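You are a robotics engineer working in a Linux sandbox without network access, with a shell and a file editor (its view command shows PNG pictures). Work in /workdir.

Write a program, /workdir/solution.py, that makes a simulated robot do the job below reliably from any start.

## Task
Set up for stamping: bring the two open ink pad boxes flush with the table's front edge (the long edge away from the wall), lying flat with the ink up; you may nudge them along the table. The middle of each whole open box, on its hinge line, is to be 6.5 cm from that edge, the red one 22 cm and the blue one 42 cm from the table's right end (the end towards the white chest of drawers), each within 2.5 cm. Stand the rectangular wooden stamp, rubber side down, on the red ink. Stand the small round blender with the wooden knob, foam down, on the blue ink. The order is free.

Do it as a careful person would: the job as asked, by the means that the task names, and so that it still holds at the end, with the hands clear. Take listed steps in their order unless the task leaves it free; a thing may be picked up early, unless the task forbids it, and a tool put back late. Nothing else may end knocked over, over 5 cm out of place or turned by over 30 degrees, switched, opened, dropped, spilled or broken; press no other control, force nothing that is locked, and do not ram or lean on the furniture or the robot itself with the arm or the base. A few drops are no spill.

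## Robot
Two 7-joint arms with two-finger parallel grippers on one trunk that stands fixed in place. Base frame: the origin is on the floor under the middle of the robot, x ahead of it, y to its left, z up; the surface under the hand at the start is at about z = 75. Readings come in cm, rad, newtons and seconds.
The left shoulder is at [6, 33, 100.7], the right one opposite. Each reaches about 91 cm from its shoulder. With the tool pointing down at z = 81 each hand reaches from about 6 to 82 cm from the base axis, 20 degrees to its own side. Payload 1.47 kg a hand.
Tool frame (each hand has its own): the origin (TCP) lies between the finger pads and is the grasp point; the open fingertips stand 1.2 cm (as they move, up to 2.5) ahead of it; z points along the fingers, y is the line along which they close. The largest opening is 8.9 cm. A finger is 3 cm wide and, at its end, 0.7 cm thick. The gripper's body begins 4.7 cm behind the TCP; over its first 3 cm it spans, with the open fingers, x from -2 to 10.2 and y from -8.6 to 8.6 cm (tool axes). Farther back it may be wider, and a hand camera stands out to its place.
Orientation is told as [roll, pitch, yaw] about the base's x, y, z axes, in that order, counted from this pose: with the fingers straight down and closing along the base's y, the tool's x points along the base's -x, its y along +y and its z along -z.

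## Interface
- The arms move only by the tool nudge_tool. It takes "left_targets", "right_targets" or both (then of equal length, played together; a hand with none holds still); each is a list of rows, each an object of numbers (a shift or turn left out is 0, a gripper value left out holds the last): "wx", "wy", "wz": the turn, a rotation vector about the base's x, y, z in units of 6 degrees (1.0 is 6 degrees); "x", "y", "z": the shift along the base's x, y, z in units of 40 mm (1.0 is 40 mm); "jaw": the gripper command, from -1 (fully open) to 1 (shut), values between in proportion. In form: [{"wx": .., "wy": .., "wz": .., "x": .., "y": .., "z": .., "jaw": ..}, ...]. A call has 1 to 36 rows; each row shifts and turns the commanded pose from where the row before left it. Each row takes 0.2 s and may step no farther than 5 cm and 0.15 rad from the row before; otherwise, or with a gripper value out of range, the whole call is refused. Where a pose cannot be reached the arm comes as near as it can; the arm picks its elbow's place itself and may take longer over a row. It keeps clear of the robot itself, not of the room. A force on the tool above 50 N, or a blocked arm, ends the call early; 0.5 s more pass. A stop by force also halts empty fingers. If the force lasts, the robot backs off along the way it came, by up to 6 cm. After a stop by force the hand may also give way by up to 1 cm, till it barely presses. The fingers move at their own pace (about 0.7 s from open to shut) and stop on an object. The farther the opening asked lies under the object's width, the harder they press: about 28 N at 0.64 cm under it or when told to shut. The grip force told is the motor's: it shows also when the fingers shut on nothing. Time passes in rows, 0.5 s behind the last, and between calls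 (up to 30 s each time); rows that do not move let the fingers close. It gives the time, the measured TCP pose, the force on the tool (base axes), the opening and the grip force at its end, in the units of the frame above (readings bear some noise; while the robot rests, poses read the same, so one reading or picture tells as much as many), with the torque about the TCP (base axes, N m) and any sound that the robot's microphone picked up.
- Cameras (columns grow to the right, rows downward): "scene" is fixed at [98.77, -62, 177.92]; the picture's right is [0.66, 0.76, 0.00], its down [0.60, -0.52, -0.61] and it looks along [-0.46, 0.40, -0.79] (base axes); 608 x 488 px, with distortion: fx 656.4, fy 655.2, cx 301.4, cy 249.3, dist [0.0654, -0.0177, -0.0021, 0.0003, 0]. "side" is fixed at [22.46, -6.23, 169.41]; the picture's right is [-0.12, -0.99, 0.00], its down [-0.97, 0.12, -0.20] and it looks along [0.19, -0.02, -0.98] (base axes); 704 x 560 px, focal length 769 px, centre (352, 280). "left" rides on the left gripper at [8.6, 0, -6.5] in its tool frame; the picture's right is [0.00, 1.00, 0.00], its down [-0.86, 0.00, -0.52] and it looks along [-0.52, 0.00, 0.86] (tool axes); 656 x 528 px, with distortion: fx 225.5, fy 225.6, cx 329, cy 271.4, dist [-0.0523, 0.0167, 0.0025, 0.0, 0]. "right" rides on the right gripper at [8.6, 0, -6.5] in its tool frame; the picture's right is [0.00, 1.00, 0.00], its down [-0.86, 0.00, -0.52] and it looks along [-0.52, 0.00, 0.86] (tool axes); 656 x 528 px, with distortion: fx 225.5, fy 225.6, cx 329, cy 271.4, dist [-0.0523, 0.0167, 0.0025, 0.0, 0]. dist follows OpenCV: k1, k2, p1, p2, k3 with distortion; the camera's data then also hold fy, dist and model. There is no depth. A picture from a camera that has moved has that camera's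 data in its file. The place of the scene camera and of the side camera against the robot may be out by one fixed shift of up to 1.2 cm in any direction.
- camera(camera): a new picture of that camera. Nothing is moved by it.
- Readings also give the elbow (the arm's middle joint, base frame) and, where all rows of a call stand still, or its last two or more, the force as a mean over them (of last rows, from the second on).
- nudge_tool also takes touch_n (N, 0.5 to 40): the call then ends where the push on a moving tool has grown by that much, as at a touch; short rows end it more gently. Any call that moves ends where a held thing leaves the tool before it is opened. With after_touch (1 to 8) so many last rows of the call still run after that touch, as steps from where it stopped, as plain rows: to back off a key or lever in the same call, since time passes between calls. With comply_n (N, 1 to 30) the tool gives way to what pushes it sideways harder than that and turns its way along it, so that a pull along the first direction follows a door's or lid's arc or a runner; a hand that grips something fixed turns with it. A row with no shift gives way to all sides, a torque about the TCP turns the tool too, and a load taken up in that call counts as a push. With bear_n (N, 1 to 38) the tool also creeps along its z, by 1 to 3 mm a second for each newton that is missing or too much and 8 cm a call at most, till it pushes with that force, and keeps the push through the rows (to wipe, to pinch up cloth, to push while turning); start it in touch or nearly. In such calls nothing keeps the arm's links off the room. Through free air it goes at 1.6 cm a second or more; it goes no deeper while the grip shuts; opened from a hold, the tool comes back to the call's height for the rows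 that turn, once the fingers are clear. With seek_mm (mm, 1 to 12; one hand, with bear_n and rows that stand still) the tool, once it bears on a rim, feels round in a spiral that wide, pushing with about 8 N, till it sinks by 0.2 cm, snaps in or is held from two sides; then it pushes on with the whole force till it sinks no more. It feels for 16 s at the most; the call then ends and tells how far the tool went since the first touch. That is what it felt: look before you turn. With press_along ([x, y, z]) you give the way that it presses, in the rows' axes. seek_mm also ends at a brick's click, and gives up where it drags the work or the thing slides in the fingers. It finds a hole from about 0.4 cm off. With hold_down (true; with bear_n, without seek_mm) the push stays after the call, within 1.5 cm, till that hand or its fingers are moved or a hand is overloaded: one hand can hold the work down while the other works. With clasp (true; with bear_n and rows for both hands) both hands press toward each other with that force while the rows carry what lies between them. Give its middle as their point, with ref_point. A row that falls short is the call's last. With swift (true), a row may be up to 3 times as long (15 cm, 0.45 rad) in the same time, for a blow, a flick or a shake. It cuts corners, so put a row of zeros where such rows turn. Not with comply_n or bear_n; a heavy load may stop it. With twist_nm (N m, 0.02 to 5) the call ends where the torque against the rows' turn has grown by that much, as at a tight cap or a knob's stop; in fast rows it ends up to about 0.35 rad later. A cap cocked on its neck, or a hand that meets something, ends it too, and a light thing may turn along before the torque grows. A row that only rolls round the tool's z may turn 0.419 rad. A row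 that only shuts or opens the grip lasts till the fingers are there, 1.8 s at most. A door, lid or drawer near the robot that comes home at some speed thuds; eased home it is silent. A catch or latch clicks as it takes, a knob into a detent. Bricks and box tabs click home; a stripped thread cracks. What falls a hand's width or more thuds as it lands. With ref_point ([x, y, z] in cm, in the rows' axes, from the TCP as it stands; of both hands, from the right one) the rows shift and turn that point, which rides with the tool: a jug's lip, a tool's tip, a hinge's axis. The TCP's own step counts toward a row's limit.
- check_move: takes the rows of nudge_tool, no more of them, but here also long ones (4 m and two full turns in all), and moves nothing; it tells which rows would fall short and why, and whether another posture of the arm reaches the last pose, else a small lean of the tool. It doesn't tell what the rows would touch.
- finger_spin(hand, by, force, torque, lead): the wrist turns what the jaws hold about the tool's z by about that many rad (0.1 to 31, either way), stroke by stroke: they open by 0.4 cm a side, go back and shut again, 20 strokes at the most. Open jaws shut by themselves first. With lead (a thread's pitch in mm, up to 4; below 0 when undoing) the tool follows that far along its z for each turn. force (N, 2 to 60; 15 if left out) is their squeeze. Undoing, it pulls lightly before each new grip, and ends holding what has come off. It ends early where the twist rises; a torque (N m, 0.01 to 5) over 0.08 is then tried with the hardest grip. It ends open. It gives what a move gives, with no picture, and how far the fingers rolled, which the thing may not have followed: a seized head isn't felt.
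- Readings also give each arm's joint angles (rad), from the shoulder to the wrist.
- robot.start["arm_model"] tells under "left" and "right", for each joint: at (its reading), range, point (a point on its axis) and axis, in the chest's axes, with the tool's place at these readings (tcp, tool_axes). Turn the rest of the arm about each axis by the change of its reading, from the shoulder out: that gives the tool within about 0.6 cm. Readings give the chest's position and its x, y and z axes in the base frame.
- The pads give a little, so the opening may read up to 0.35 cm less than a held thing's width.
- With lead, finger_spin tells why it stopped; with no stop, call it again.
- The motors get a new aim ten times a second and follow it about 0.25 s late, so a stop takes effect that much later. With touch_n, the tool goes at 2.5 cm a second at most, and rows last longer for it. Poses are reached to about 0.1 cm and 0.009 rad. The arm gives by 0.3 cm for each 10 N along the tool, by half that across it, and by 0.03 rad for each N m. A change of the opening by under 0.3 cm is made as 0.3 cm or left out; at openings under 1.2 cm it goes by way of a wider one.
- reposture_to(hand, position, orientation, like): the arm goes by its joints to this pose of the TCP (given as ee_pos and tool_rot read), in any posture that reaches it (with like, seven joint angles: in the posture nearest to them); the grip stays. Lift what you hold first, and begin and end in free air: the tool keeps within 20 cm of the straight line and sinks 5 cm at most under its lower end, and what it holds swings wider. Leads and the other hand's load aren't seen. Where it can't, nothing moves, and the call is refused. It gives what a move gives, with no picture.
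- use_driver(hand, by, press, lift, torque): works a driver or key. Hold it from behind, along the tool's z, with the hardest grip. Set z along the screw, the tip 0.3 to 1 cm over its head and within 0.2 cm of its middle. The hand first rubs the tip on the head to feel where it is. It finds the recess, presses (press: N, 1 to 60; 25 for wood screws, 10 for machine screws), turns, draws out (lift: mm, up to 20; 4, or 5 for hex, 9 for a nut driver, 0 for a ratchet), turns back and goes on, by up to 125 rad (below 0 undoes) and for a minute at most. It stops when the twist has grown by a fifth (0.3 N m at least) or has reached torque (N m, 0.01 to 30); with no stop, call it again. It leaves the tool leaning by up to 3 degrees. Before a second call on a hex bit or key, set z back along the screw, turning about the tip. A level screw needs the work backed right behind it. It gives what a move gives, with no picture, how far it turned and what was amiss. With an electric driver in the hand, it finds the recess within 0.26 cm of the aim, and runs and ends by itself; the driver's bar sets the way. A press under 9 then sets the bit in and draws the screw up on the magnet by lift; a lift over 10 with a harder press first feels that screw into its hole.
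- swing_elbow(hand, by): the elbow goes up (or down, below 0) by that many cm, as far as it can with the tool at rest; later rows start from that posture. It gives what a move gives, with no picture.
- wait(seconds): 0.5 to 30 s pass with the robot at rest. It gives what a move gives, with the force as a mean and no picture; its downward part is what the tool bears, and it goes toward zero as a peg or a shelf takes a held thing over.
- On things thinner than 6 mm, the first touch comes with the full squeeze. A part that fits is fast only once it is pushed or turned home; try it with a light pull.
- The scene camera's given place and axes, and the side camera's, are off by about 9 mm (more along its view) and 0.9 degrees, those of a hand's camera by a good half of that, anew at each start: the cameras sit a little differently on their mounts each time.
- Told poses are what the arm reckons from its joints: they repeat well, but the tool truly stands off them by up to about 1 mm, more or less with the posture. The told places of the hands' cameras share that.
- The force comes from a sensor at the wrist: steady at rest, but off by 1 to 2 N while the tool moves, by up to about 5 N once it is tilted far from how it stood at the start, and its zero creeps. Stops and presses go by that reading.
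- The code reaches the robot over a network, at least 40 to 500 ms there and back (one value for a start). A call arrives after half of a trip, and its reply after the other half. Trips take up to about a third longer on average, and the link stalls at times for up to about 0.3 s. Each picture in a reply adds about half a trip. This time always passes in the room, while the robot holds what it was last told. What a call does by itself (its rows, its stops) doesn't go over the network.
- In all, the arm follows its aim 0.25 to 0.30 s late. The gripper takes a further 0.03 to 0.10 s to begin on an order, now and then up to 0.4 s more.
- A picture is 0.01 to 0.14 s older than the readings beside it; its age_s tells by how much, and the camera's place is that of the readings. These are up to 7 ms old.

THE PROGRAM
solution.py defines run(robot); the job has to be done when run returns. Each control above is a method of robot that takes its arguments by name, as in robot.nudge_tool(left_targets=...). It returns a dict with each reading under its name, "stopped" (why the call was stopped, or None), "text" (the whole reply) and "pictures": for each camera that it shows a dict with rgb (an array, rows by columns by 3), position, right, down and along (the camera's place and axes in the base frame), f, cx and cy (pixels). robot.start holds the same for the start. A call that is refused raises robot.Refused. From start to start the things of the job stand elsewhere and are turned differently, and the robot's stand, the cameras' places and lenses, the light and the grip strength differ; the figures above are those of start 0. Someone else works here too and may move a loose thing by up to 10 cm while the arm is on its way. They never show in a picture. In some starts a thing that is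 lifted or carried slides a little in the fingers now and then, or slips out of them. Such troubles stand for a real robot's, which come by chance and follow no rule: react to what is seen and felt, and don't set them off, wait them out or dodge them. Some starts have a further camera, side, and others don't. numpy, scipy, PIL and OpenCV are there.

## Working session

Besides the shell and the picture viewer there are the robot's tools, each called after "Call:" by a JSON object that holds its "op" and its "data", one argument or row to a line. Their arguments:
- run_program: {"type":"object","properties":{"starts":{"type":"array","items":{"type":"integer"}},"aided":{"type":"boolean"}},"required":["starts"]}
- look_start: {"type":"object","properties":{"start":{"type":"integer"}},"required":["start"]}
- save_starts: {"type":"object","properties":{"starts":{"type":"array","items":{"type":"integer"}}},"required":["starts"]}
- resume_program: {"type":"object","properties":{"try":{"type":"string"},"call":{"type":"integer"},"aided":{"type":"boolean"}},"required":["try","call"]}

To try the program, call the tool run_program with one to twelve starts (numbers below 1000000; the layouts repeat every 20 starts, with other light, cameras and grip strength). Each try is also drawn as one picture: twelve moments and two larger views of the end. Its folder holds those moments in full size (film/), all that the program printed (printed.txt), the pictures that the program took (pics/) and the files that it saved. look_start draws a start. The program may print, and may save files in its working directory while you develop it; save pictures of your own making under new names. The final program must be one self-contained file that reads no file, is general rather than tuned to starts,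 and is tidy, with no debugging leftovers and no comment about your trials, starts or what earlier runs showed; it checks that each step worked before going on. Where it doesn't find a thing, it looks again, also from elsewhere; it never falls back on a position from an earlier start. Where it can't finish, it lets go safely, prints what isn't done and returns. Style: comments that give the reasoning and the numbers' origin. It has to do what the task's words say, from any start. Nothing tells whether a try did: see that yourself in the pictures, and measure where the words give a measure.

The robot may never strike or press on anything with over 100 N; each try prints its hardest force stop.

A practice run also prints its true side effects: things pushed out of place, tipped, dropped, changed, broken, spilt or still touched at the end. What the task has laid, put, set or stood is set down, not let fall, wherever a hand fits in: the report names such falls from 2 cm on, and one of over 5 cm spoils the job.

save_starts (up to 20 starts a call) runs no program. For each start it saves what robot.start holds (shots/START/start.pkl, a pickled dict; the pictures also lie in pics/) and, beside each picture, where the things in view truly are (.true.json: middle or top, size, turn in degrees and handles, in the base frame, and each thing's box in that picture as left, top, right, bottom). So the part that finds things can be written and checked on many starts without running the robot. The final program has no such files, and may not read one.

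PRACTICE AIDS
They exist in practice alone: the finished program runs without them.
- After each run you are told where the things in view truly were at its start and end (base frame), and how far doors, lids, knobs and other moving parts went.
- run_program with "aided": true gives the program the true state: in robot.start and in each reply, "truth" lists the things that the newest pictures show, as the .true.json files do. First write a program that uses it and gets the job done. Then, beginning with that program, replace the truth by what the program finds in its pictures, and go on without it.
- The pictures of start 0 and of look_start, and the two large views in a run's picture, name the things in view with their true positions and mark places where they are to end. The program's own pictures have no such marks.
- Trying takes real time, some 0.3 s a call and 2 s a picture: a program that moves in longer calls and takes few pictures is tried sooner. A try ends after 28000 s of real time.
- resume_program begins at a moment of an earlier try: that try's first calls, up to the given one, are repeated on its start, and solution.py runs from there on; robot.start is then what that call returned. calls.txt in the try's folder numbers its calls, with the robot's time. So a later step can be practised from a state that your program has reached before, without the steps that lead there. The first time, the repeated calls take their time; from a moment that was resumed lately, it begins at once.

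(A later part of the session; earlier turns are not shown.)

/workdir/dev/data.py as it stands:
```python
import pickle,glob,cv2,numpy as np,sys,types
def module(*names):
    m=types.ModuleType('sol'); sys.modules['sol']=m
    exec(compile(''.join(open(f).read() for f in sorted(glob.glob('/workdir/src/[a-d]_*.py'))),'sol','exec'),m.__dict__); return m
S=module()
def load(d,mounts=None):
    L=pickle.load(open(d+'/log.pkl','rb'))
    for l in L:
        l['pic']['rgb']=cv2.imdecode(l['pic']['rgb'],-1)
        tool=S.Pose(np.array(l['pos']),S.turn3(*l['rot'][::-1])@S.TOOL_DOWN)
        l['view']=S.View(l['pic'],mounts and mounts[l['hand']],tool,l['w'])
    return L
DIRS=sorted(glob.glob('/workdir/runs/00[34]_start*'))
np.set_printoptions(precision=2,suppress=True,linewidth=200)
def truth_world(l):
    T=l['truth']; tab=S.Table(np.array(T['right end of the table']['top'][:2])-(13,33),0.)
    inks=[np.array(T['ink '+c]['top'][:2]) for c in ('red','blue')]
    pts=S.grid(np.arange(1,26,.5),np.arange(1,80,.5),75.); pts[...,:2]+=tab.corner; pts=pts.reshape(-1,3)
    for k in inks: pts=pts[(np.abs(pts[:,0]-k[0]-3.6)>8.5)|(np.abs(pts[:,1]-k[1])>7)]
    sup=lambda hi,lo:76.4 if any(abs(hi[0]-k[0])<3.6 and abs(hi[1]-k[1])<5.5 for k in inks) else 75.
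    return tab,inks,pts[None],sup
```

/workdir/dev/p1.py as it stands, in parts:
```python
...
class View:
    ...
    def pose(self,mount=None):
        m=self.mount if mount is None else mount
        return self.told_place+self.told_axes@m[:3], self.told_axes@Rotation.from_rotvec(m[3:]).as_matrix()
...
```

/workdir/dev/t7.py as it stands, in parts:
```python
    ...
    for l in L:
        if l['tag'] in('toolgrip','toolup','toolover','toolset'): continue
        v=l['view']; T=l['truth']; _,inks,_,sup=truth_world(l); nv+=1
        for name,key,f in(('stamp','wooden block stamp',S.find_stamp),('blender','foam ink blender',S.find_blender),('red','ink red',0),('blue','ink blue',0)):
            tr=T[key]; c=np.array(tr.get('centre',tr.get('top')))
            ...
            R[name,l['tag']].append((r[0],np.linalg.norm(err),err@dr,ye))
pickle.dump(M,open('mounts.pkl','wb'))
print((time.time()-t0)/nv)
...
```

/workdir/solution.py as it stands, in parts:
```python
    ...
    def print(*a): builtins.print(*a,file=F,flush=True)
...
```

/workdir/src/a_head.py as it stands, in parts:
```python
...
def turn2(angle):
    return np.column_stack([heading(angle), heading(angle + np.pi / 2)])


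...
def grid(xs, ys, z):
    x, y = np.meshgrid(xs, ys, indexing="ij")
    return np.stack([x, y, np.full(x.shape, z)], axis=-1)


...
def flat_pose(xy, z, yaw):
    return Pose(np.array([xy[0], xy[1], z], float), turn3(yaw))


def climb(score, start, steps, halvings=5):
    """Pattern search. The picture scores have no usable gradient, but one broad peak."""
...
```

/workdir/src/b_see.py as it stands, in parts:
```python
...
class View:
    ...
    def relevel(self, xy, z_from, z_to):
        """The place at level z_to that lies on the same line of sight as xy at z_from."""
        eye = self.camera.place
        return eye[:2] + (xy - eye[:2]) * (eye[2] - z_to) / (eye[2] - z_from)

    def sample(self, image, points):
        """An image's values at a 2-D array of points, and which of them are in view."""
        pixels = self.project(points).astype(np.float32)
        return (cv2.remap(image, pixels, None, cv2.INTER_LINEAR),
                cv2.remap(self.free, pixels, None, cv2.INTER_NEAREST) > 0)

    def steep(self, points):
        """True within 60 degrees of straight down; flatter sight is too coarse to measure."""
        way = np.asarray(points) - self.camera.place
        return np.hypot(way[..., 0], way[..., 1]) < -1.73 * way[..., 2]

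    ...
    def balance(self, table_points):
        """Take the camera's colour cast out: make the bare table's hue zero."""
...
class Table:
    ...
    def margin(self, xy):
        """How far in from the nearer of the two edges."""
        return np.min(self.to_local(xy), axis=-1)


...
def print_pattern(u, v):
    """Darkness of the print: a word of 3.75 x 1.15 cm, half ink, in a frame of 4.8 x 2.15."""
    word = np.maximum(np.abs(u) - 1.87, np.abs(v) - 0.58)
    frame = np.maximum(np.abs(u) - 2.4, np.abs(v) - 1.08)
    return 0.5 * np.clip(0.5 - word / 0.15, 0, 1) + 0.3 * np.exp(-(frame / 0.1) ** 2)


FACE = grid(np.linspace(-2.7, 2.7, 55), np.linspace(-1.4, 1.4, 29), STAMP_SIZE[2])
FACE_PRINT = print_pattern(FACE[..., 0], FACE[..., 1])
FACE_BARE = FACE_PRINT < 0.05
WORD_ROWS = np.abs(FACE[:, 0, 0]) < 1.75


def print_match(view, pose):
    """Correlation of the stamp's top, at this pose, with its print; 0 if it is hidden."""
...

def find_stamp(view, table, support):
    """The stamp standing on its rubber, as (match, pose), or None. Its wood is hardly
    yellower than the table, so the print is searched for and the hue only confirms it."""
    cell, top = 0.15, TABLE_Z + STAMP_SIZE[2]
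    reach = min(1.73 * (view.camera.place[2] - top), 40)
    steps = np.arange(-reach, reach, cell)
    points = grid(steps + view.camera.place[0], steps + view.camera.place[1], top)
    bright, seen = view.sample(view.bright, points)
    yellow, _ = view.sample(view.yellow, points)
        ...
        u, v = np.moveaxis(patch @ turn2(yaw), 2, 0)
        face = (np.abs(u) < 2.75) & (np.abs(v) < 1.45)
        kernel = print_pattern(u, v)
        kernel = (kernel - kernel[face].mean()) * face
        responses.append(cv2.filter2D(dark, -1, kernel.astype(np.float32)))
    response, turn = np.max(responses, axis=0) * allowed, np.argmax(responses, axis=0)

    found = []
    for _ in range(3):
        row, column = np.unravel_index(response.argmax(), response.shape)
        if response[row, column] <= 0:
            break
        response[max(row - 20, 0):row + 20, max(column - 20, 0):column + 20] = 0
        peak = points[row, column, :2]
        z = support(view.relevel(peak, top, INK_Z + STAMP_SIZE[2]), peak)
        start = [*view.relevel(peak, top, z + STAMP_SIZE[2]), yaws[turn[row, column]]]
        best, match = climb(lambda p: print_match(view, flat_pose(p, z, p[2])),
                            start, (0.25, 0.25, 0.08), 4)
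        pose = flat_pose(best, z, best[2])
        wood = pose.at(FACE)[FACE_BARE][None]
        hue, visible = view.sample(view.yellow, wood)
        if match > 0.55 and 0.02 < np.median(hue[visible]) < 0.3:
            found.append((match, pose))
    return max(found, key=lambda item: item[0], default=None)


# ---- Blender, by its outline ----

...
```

```bash
cd /workdir/dev; cat > t8.py <<'EOF'
from data import *
M=pickle.load(open('mounts.pkl','rb'))
src=open('/workdir/src/b_see.py').read()
a=src.index('def find_stamp'); b=src.index('# ---- Blender, by')
code=src[a:b].replace('def find_stamp','def cands').replace('range(3)','range(6)')
code=code[:code.index('        wood = pose.at')]+'        found.append((match,pose))\n    return found\n'
exec(code,S.__dict__)
F=S.FACE; U,V=np.abs(F[...,0]),np.abs(F[...,1])
word=(U<1.7)&(V<0.45); fr=np.abs(np.maximum(U-2.4,V-1.08))<0.06
gap=(np.maximum(U-1.87,V-.58)>0.15)&(np.maximum(U-2.4,V-1.08)<-.17)
rim=np.maximum(U-2.4,V-1.08)>.17
def feats(v,pose):
    br,seen=v.sample(v.bright,pose.at(F)); ye,_=v.sample(v.yellow,pose.at(F))
    m=lambda k,im=br:(im[k&seen].mean() if (k&seen).any() else 0)
    bare=S.FACE_BARE&seen
    if bare.sum()<10: return None
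    # letter texture: along the word
    prof=br[S.WORD_ROWS][:,10:19].mean(1); tex=np.std(prof-cv2.blur(prof[:,None],(1,7))[:,0])
    pc=v.matrix[0,0]/np.linalg.norm(pose.at((0,0,2.4))-v.camera.place)
    return [m(gap)-m(word),m(rim)-m(word),m(rim)-m(fr),m(gap)-m(fr),br[bare].std(),*np.percentile(ye[bare],[5,50,95]),tex,seen.mean(),pc]
R=[]
for d in DIRS:
    L=load(d,M[d])
    for l in L:
        if l['tag'] in('toolgrip','toolup','toolover','toolset'): continue
        v=l['view']; tab,inks,pts,sup=truth_world(l); v.balance(pts)
        c=np.array(l['truth']['wooden block stamp']['centre'])
        for q,p in S.cands(v,tab,sup):
            if q>.5:
                f=feats(v,p)
                if f: R.append((d[-7:],l['tag'],l['hand'],np.linalg.norm(p.xy-c[:2]),q,*f))
pickle.dump(R,open('cand.pkl','wb'))
A=np.array([r[3:] for r in R]); t=A[:,0]<.5
names='err q gap-word rim-word rim-fr gap-fr barestd y5 y50 y95 tex seen pc'.split()
for i,n in enumerate(names): print(n.ljust(9),np.percentile(A[t,i],[0,2,10,50,90,100]),np.percentile(A[~t,i],[0,10,50,90,98,100]))
print(t.sum(),(~t).sum())
EOF
time python3 t8.py
```

```text
err       [0.02 0.04 0.06 0.15 0.26 0.45] [ 2.19  4.3  19.97 40.89 54.09 68.92]
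q         [0.77 0.8  0.84 0.89 0.92 0.93] [0.5  0.52 0.6  0.73 0.77 0.81]
gap-word  [0.46 0.47 0.53 0.63 0.73 0.84] [0.06 0.22 0.44 0.72 1.12 1.6 ]
rim-word  [0.36 0.38 0.43 0.54 0.62 0.78] [0.07 0.25 0.49 0.79 1.16 1.84]
rim-fr    [-0.06 -0.01  0.04  0.19  0.49  0.92] [-0.11 -0.01  0.02  0.07  0.13  0.4 ]
gap-fr    [0.04 0.08 0.14 0.28 0.58 1.04] [-0.23 -0.07 -0.02  0.01  0.04  0.24]
barestd   [0.05 0.06 0.06 0.08 0.16 0.28] [0.04 0.13 0.28 0.42 0.75 0.96]
y5        [-0.01  0.02  0.04  0.07  0.09  0.12] [-1.07 -0.22 -0.1  -0.    0.02  0.14]
y50       [0.05 0.05 0.07 0.09 0.12 0.15] [-0.97 -0.11  0.01  0.12  0.19  0.36]
y95       [0.1  0.1  0.12 0.16 0.2  0.23] [-0.    0.11  0.35  0.45  0.47  0.52]
tex       [0.03 0.07 0.09 0.19 0.32 0.63] [0.   0.01 0.03 0.15 0.3  0.68]
seen      [0.6  0.66 1.   1.   1.   1.  ] [0.6  0.73 1.   1.   1.   1.  ]
pc        [ 5.17  5.45  6.36  8.38 17.02 22.21] [ 4.08  6.95 10.2  24.34 31.2  40.29]
110 1207
real	1m1.421s
user	1m1.162s
sys	0m0.740s
```

```bash
cd /workdir/dev; python3 - <<'EOF'
import pickle,numpy as np
np.set_printoptions(precision=2,suppress=True,linewidth=200)
R=pickle.load(open('cand.pkl','rb'))
A=np.array([r[3:] for r in R]); t=A[:,0]<.5
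err,q,gw,rw,rf,gf,bs,y5,y50,y95,tex,seen,pc=A.T
for nm,k in (('hue',(q>.65)&(y5>-.03)&(y95<.29)&(y50>.02)),('+gw',(q>.65)&(y5>-.03)&(y95<.29)&(y50>.02)&(gw>.35)),('gf',(q>.65)&(gf>.03)),('all',(q>.6)&(y5>-.03)&(y95<.29)&(y50>.02)&(gw>.3)&(gf>.02))):
    print(nm,(k&t).sum(),(k&~t).sum())
k=(q>.6)&(y5>-.03)&(y95<.29)&(y50>.02)&(gw>.3)
for i in np.where(k&~t)[0][:15]: print(R[i][:3],A[i])
print()
for i in np.where(t&((q<.82)|(gf<.1)|(y5<.02)))[0][:15]: print(R[i][:3],A[i])
EOF
```

```text
hue 110 39
+gw 110 26
gf 110 21
all 110 5
('_start0', 'cal0', 'right') [ 4.67  0.77  0.59  0.71  0.06 -0.06  0.21  0.    0.02  0.25  0.06  1.    6.26]
('_start0', 'boxhigh', 'right') [ 5.29  0.77  0.64  0.75  0.06 -0.04  0.23  0.    0.02  0.23  0.07  0.92  7.54]
('_start0', 'boxlow', 'left') [38.06  0.68  1.17  1.16  0.02  0.03  0.19 -0.03  0.1   0.15  0.1   0.6  12.62]
('_start0', 'boxcheck', 'left') [50.55  0.69  0.36  0.45  0.04 -0.05  0.18 -0.01  0.02  0.19  0.04  1.    8.68]
('_start0', 'boxcheck', 'left') [54.07  0.72  0.37  0.43  0.02 -0.04  0.16  0.02  0.17  0.28  0.04  1.    7.89]
('_start0', 'toolhigh', 'right') [11.01  0.74  0.33  0.36  0.02 -0.01  0.2  -0.03  0.13  0.17  0.02  0.99  8.09]
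('_start1', 'cal1', 'left') [ 3.96  0.67  0.4   0.47  0.01 -0.05  0.18  0.    0.06  0.22  0.02  1.    5.58]
('_start1', 'tooldown', 'right') [ 3.98  0.68  0.3   0.37  0.04 -0.03  0.17 -0.03  0.04  0.2   0.04  0.89 23.77]
('start22', 'toollow', 'right') [ 2.6   0.64  0.44  0.44  0.09  0.09  0.29  0.    0.03  0.17  0.01  1.   15.9 ]
('start23', 'boxcheck', 'left') [50.84  0.71  0.32  0.39  0.05 -0.03  0.11 -0.    0.02  0.22  0.02  0.92  7.72]
('start23', 'final', 'left') [ 3.26  0.67  0.82  0.83  0.01 -0.01  0.41 -0.02  0.1   0.28  0.22  1.    6.66]
('start24', 'boxcheck', 'left') [42.78  0.68  0.35  0.44  0.05 -0.04  0.14 -0.01  0.02  0.28  0.03  1.    7.96]
('start25', 'cal1', 'left') [ 5.49  0.67  0.44  0.53  0.03 -0.05  0.15  0.01  0.04  0.2   0.05  1.    5.8 ]
('start26', 'cal0', 'right') [ 3.2   0.8   0.48  0.58  0.06 -0.05  0.19 -0.01  0.04  0.29  0.02  1.    6.77]
('start26', 'boxhigh', 'right') [ 3.56  0.78  0.51  0.66  0.07 -0.07  0.22  0.01  0.04  0.25  0.03  1.    8.38]

('_start1', 'cal0', 'right') [ 0.2   0.78  0.46  0.36 -0.06  0.04  0.06  0.08  0.11  0.16  0.03  1.    5.63]
('_start1', 'cal1', 'left') [0.27 0.77 0.59 0.42 0.09 0.26 0.19 0.08 0.11 0.2  0.09 0.88 5.17]
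('_start1', 'boxhigh', 'right') [ 0.19  0.79  0.47  0.38 -0.04  0.05  0.06  0.07  0.11  0.16  0.03  1.    6.47]
('start23', 'boxhigh', 'right') [ 0.24  0.9   0.6   0.53  0.12  0.19  0.07 -0.01  0.1   0.13  0.08  1.    6.12]
('start23', 'tooldown', 'right') [ 0.16  0.84  0.66  0.59  0.32  0.38  0.17  0.01  0.11  0.18  0.35  1.   19.29]
('start24', 'cal0', 'right') [ 0.06  0.83  0.5   0.4  -0.01  0.08  0.06  0.08  0.11  0.17  0.07  1.    6.45]
('start24', 'tooldown', 'right') [ 0.09  0.8   0.54  0.49  0.21  0.26  0.25  0.09  0.14  0.22  0.21  1.   18.92]
('start24', 'final', 'right') [0.06 0.83 0.5  0.41 0.01 0.1  0.08 0.08 0.1  0.14 0.1  1.   7.63]
('start27', 'final', 'left') [ 0.11  0.83  0.46  0.36 -0.01  0.1   0.08  0.06  0.08  0.12  0.09  1.    7.37]
('start30', 'cal0', 'right') [0.13 0.85 0.57 0.49 0.02 0.1  0.08 0.07 0.09 0.12 0.08 1.   6.14]
('start30', 'final', 'left') [ 0.14  0.83  0.48  0.38 -0.01  0.09  0.09  0.05  0.08  0.14  0.07  1.    7.12]
```

```bash
cd /workdir; python3 - <<'EOF'
s=open('src/b_see.py').read()
s=s.replace('''WORD_ROWS = np.abs(FACE[:, 0, 0]) < 1.75
''','''WORD_ROWS = np.abs(FACE[:, 0, 0]) < 1.75
FROM_FRAME = np.maximum(np.abs(FACE[..., 0]) - 2.4, np.abs(FACE[..., 1]) - 1.08)
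''')
a=s.index('def find_stamp'); b=s.index('# ---- Blender, by')
s=s[:a]+'''def is_stamp_top(view, pose):
    """Any dark streak, such as a shadow, correlates with the word. The true top also has
    strong contrast, the thin frame, and the wood's hue (0.05 to 0.15) all over."""
    bright, seen = view.sample(view.bright, pose.at(FACE))
    yellow, _ = view.sample(view.yellow, pose.at(FACE))
    word, frame, between = (bright[part & seen].mean() for part in (
        FACE_PRINT > 0.45, np.abs(FROM_FRAME) < 0.06, FACE_BARE & (FROM_FRAME < 0)))
    low, middle, high = np.percentile(yellow[FACE_BARE & seen], (5, 50, 95))
    return (between - word > 0.28 and between - frame > 0.015
            and low > -0.04 and middle > 0.03 and high < 0.3)


def print_peaks(view, table, support):
    """Poses of a standing stamp at the likeliest places of the print, seen from above."""
    cell, top = 0.15, TABLE_Z + STAMP_SIZE[2]
    reach = min(1.73 * (view.camera.place[2] - top), 40)
    steps = np.arange(-reach, reach, cell)
    points = grid(steps + view.camera.place[0], steps + view.camera.place[1], top)
    bright, seen = view.sample(view.bright, points)
    yellow, _ = view.sample(view.yellow, points)
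    disc = cv2.getStructuringElement(cv2.MORPH_ELLIPSE, (11, 11))    # wider than the word
    dark = np.minimum(cv2.morphologyEx(bright, cv2.MORPH_BLACKHAT, disc), 0.6) * seen
    wooden = cv2.blur(((yellow > 0.01) & (yellow < 0.32)).astype(np.float32), (17, 17)) > 0.7
    allowed = seen & wooden & view.steep(points) & (table.margin(points[..., :2]) > -4)
    patch = grid(np.arange(-21, 22) * cell, np.arange(-21, 22) * cell, 0.0)[..., :2]
    yaws, responses = np.arange(0, np.pi, np.pi / 16), []
    for yaw in yaws:
        u, v = np.moveaxis(patch @ turn2(yaw), 2, 0)
        face = (np.abs(u) < 2.75) & (np.abs(v) < 1.45)
        kernel = print_pattern(u, v)
        kernel = (kernel - kernel[face].mean()) * face
        responses.append(cv2.filter2D(dark, -1, kernel.astype(np.float32)))
    response, turn = np.max(responses, axis=0) * allowed, np.argmax(responses, axis=0)
    for _ in range(6):
        row, column = np.unravel_index(response.argmax(), response.shape)
        if response[row, column] <= 0:
            return
        response[max(row - 10, 0):row + 11, max(column - 10, 0):column + 11] = 0
        peak = points[row, column, :2]
        z = support(view.relevel(peak, top, INK_Z + STAMP_SIZE[2]), peak)
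        yield flat_pose(view.relevel(peak, top, z + STAMP_SIZE[2]), z, yaws[turn[row, column]])


def find_stamp(view, table, support):
    """The stamp standing on its rubber, as (match, pose), or None. Its wood is hardly
    yellower than the table, so the print is searched for and the hue only confirms it."""
    found = []
    for start in print_peaks(view, table, support):
        z = start.place[2]
        best, match = climb(lambda p: print_match(view, flat_pose(p, z, p[2])),
                            [*start.xy, start.yaw], (0.25, 0.25, 0.08), 4)
        pose = flat_pose(best, z, best[2])
        if match > 0.72 and is_stamp_top(view, pose):    # the true top gives 0.77 to 0.93
            found.append((match, pose))
    return max(found, key=lambda item: item[0], default=None)


'''+s[b:]
open('src/b_see.py','w').write(s)
EOF
cd dev; sed -i "s/^    print(d\[-7:\].*$//" t7.py; time python3 t7.py 2>&1 | tail -50 | cut -c1-600
```

```text
0.24877242091434454
blender boxcheck 9 q 0.88/0.91 err 0.16/0.25 along -0.12 yaw 0.0
blender boxhigh 6 q 0.95/0.97 err 0.11/0.15 along 0.03 yaw 0.0
blender cal0 10 q 0.94/0.97 err 0.10/0.23 along -0.08 yaw 0.0
blender cal1 15 q 0.96/0.98 err 0.12/0.22 along -0.06 yaw 0.0
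blender cal2 4 q 0.98/0.98 err 0.08/0.17 along -0.06 yaw 0.0
blender toolcheck 11 q 0.94/0.96 err 0.09/0.17 along 0.01 yaw 0.0
blender tooldown 11 q 0.86/0.95 err 0.04/0.19 along -0.01 yaw 0.0
blender toolhigh 11 q 0.97/0.98 err 0.06/0.14 along -0.02 yaw 0.0
blender toollow 11 q 0.95/0.97 err 0.04/0.14 along -0.02 yaw 0.0
red boxcheck 11 q 1.00/1.00 err 0.11/0.20 along -0.00 yaw 0.4
red boxdown 11 q 1.00/1.00 err 0.15/0.28 along -0.03 yaw 0.4
red boxend 11 q 1.00/1.00 err 0.15/0.45 along 0.04 yaw 0.7
red boxgrip 11 q 1.00/1.00 err 0.14/0.28 along -0.03 yaw 0.6
red boxhigh 11 q 1.00/1.00 err 0.14/0.18 along -0.03 yaw 0.3
red boxlow 12 q 1.00/1.00 err 0.12/0.23 along 0.02 yaw 0.3
red cal0 11 q 1.00/1.00 err 0.14/0.20 along -0.05 yaw 0.4
red cal1 22 q 1.00/1.00 err 0.13/0.20 along 0.07 yaw 0.4
red cal2 19 q 1.00/1.00 err 0.14/0.21 along 0.01 yaw 0.4
red final 18 q 1.00/1.00 err 0.16/0.26 along 0.03 yaw 1.2
red toolcheck 11 q 1.00/1.00 err 0.12/0.23 along -0.02 yaw 0.5
red toolhigh 6 q 1.00/1.00 err 0.13/0.18 along 0.09 yaw 0.8
red toollow 1 q 1.00/1.00 err 0.08/0.08 along 0.05 yaw 0.1
stamp boxcheck 2 q 0.91/0.91 err 0.17/0.20 along -0.08 yaw 0.4
stamp boxhigh 11 q 0.79/0.89 err 0.19/0.35 along 0.01 yaw 1.0
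stamp cal0 11 q 0.78/0.88 err 0.17/0.26 along -0.03 yaw 0.8
stamp cal1 17 q 0.77/0.91 err 0.17/0.45 along 0.06 yaw 2.0
stamp cal2 7 q 0.85/0.91 err 0.11/0.22 along -0.07 yaw 1.1
stamp final 18 q 0.83/0.87 err 0.14/0.23 along 0.10 yaw 0.6
stamp toolcheck 11 q 0.90/0.90 err 0.11/0.21 along 0.07 yaw 1.1
stamp tooldown 11 q 0.80/0.86 err 0.16/0.40 along 0.16 yaw 1.1
stamp toolhigh 11 q 0.90/0.91 err 0.12/0.19 along 0.09 yaw 0.8
stamp toollow 11 q 0.83/0.89 err 0.15/0.26 along 0.13 yaw 1.1
{('stamp', 'toollow', 'right'): 1, ('blender', 'cal2', 'left'): 1}
real	1m16.469s
user	1m50.090s
sys	0m0.898s
```

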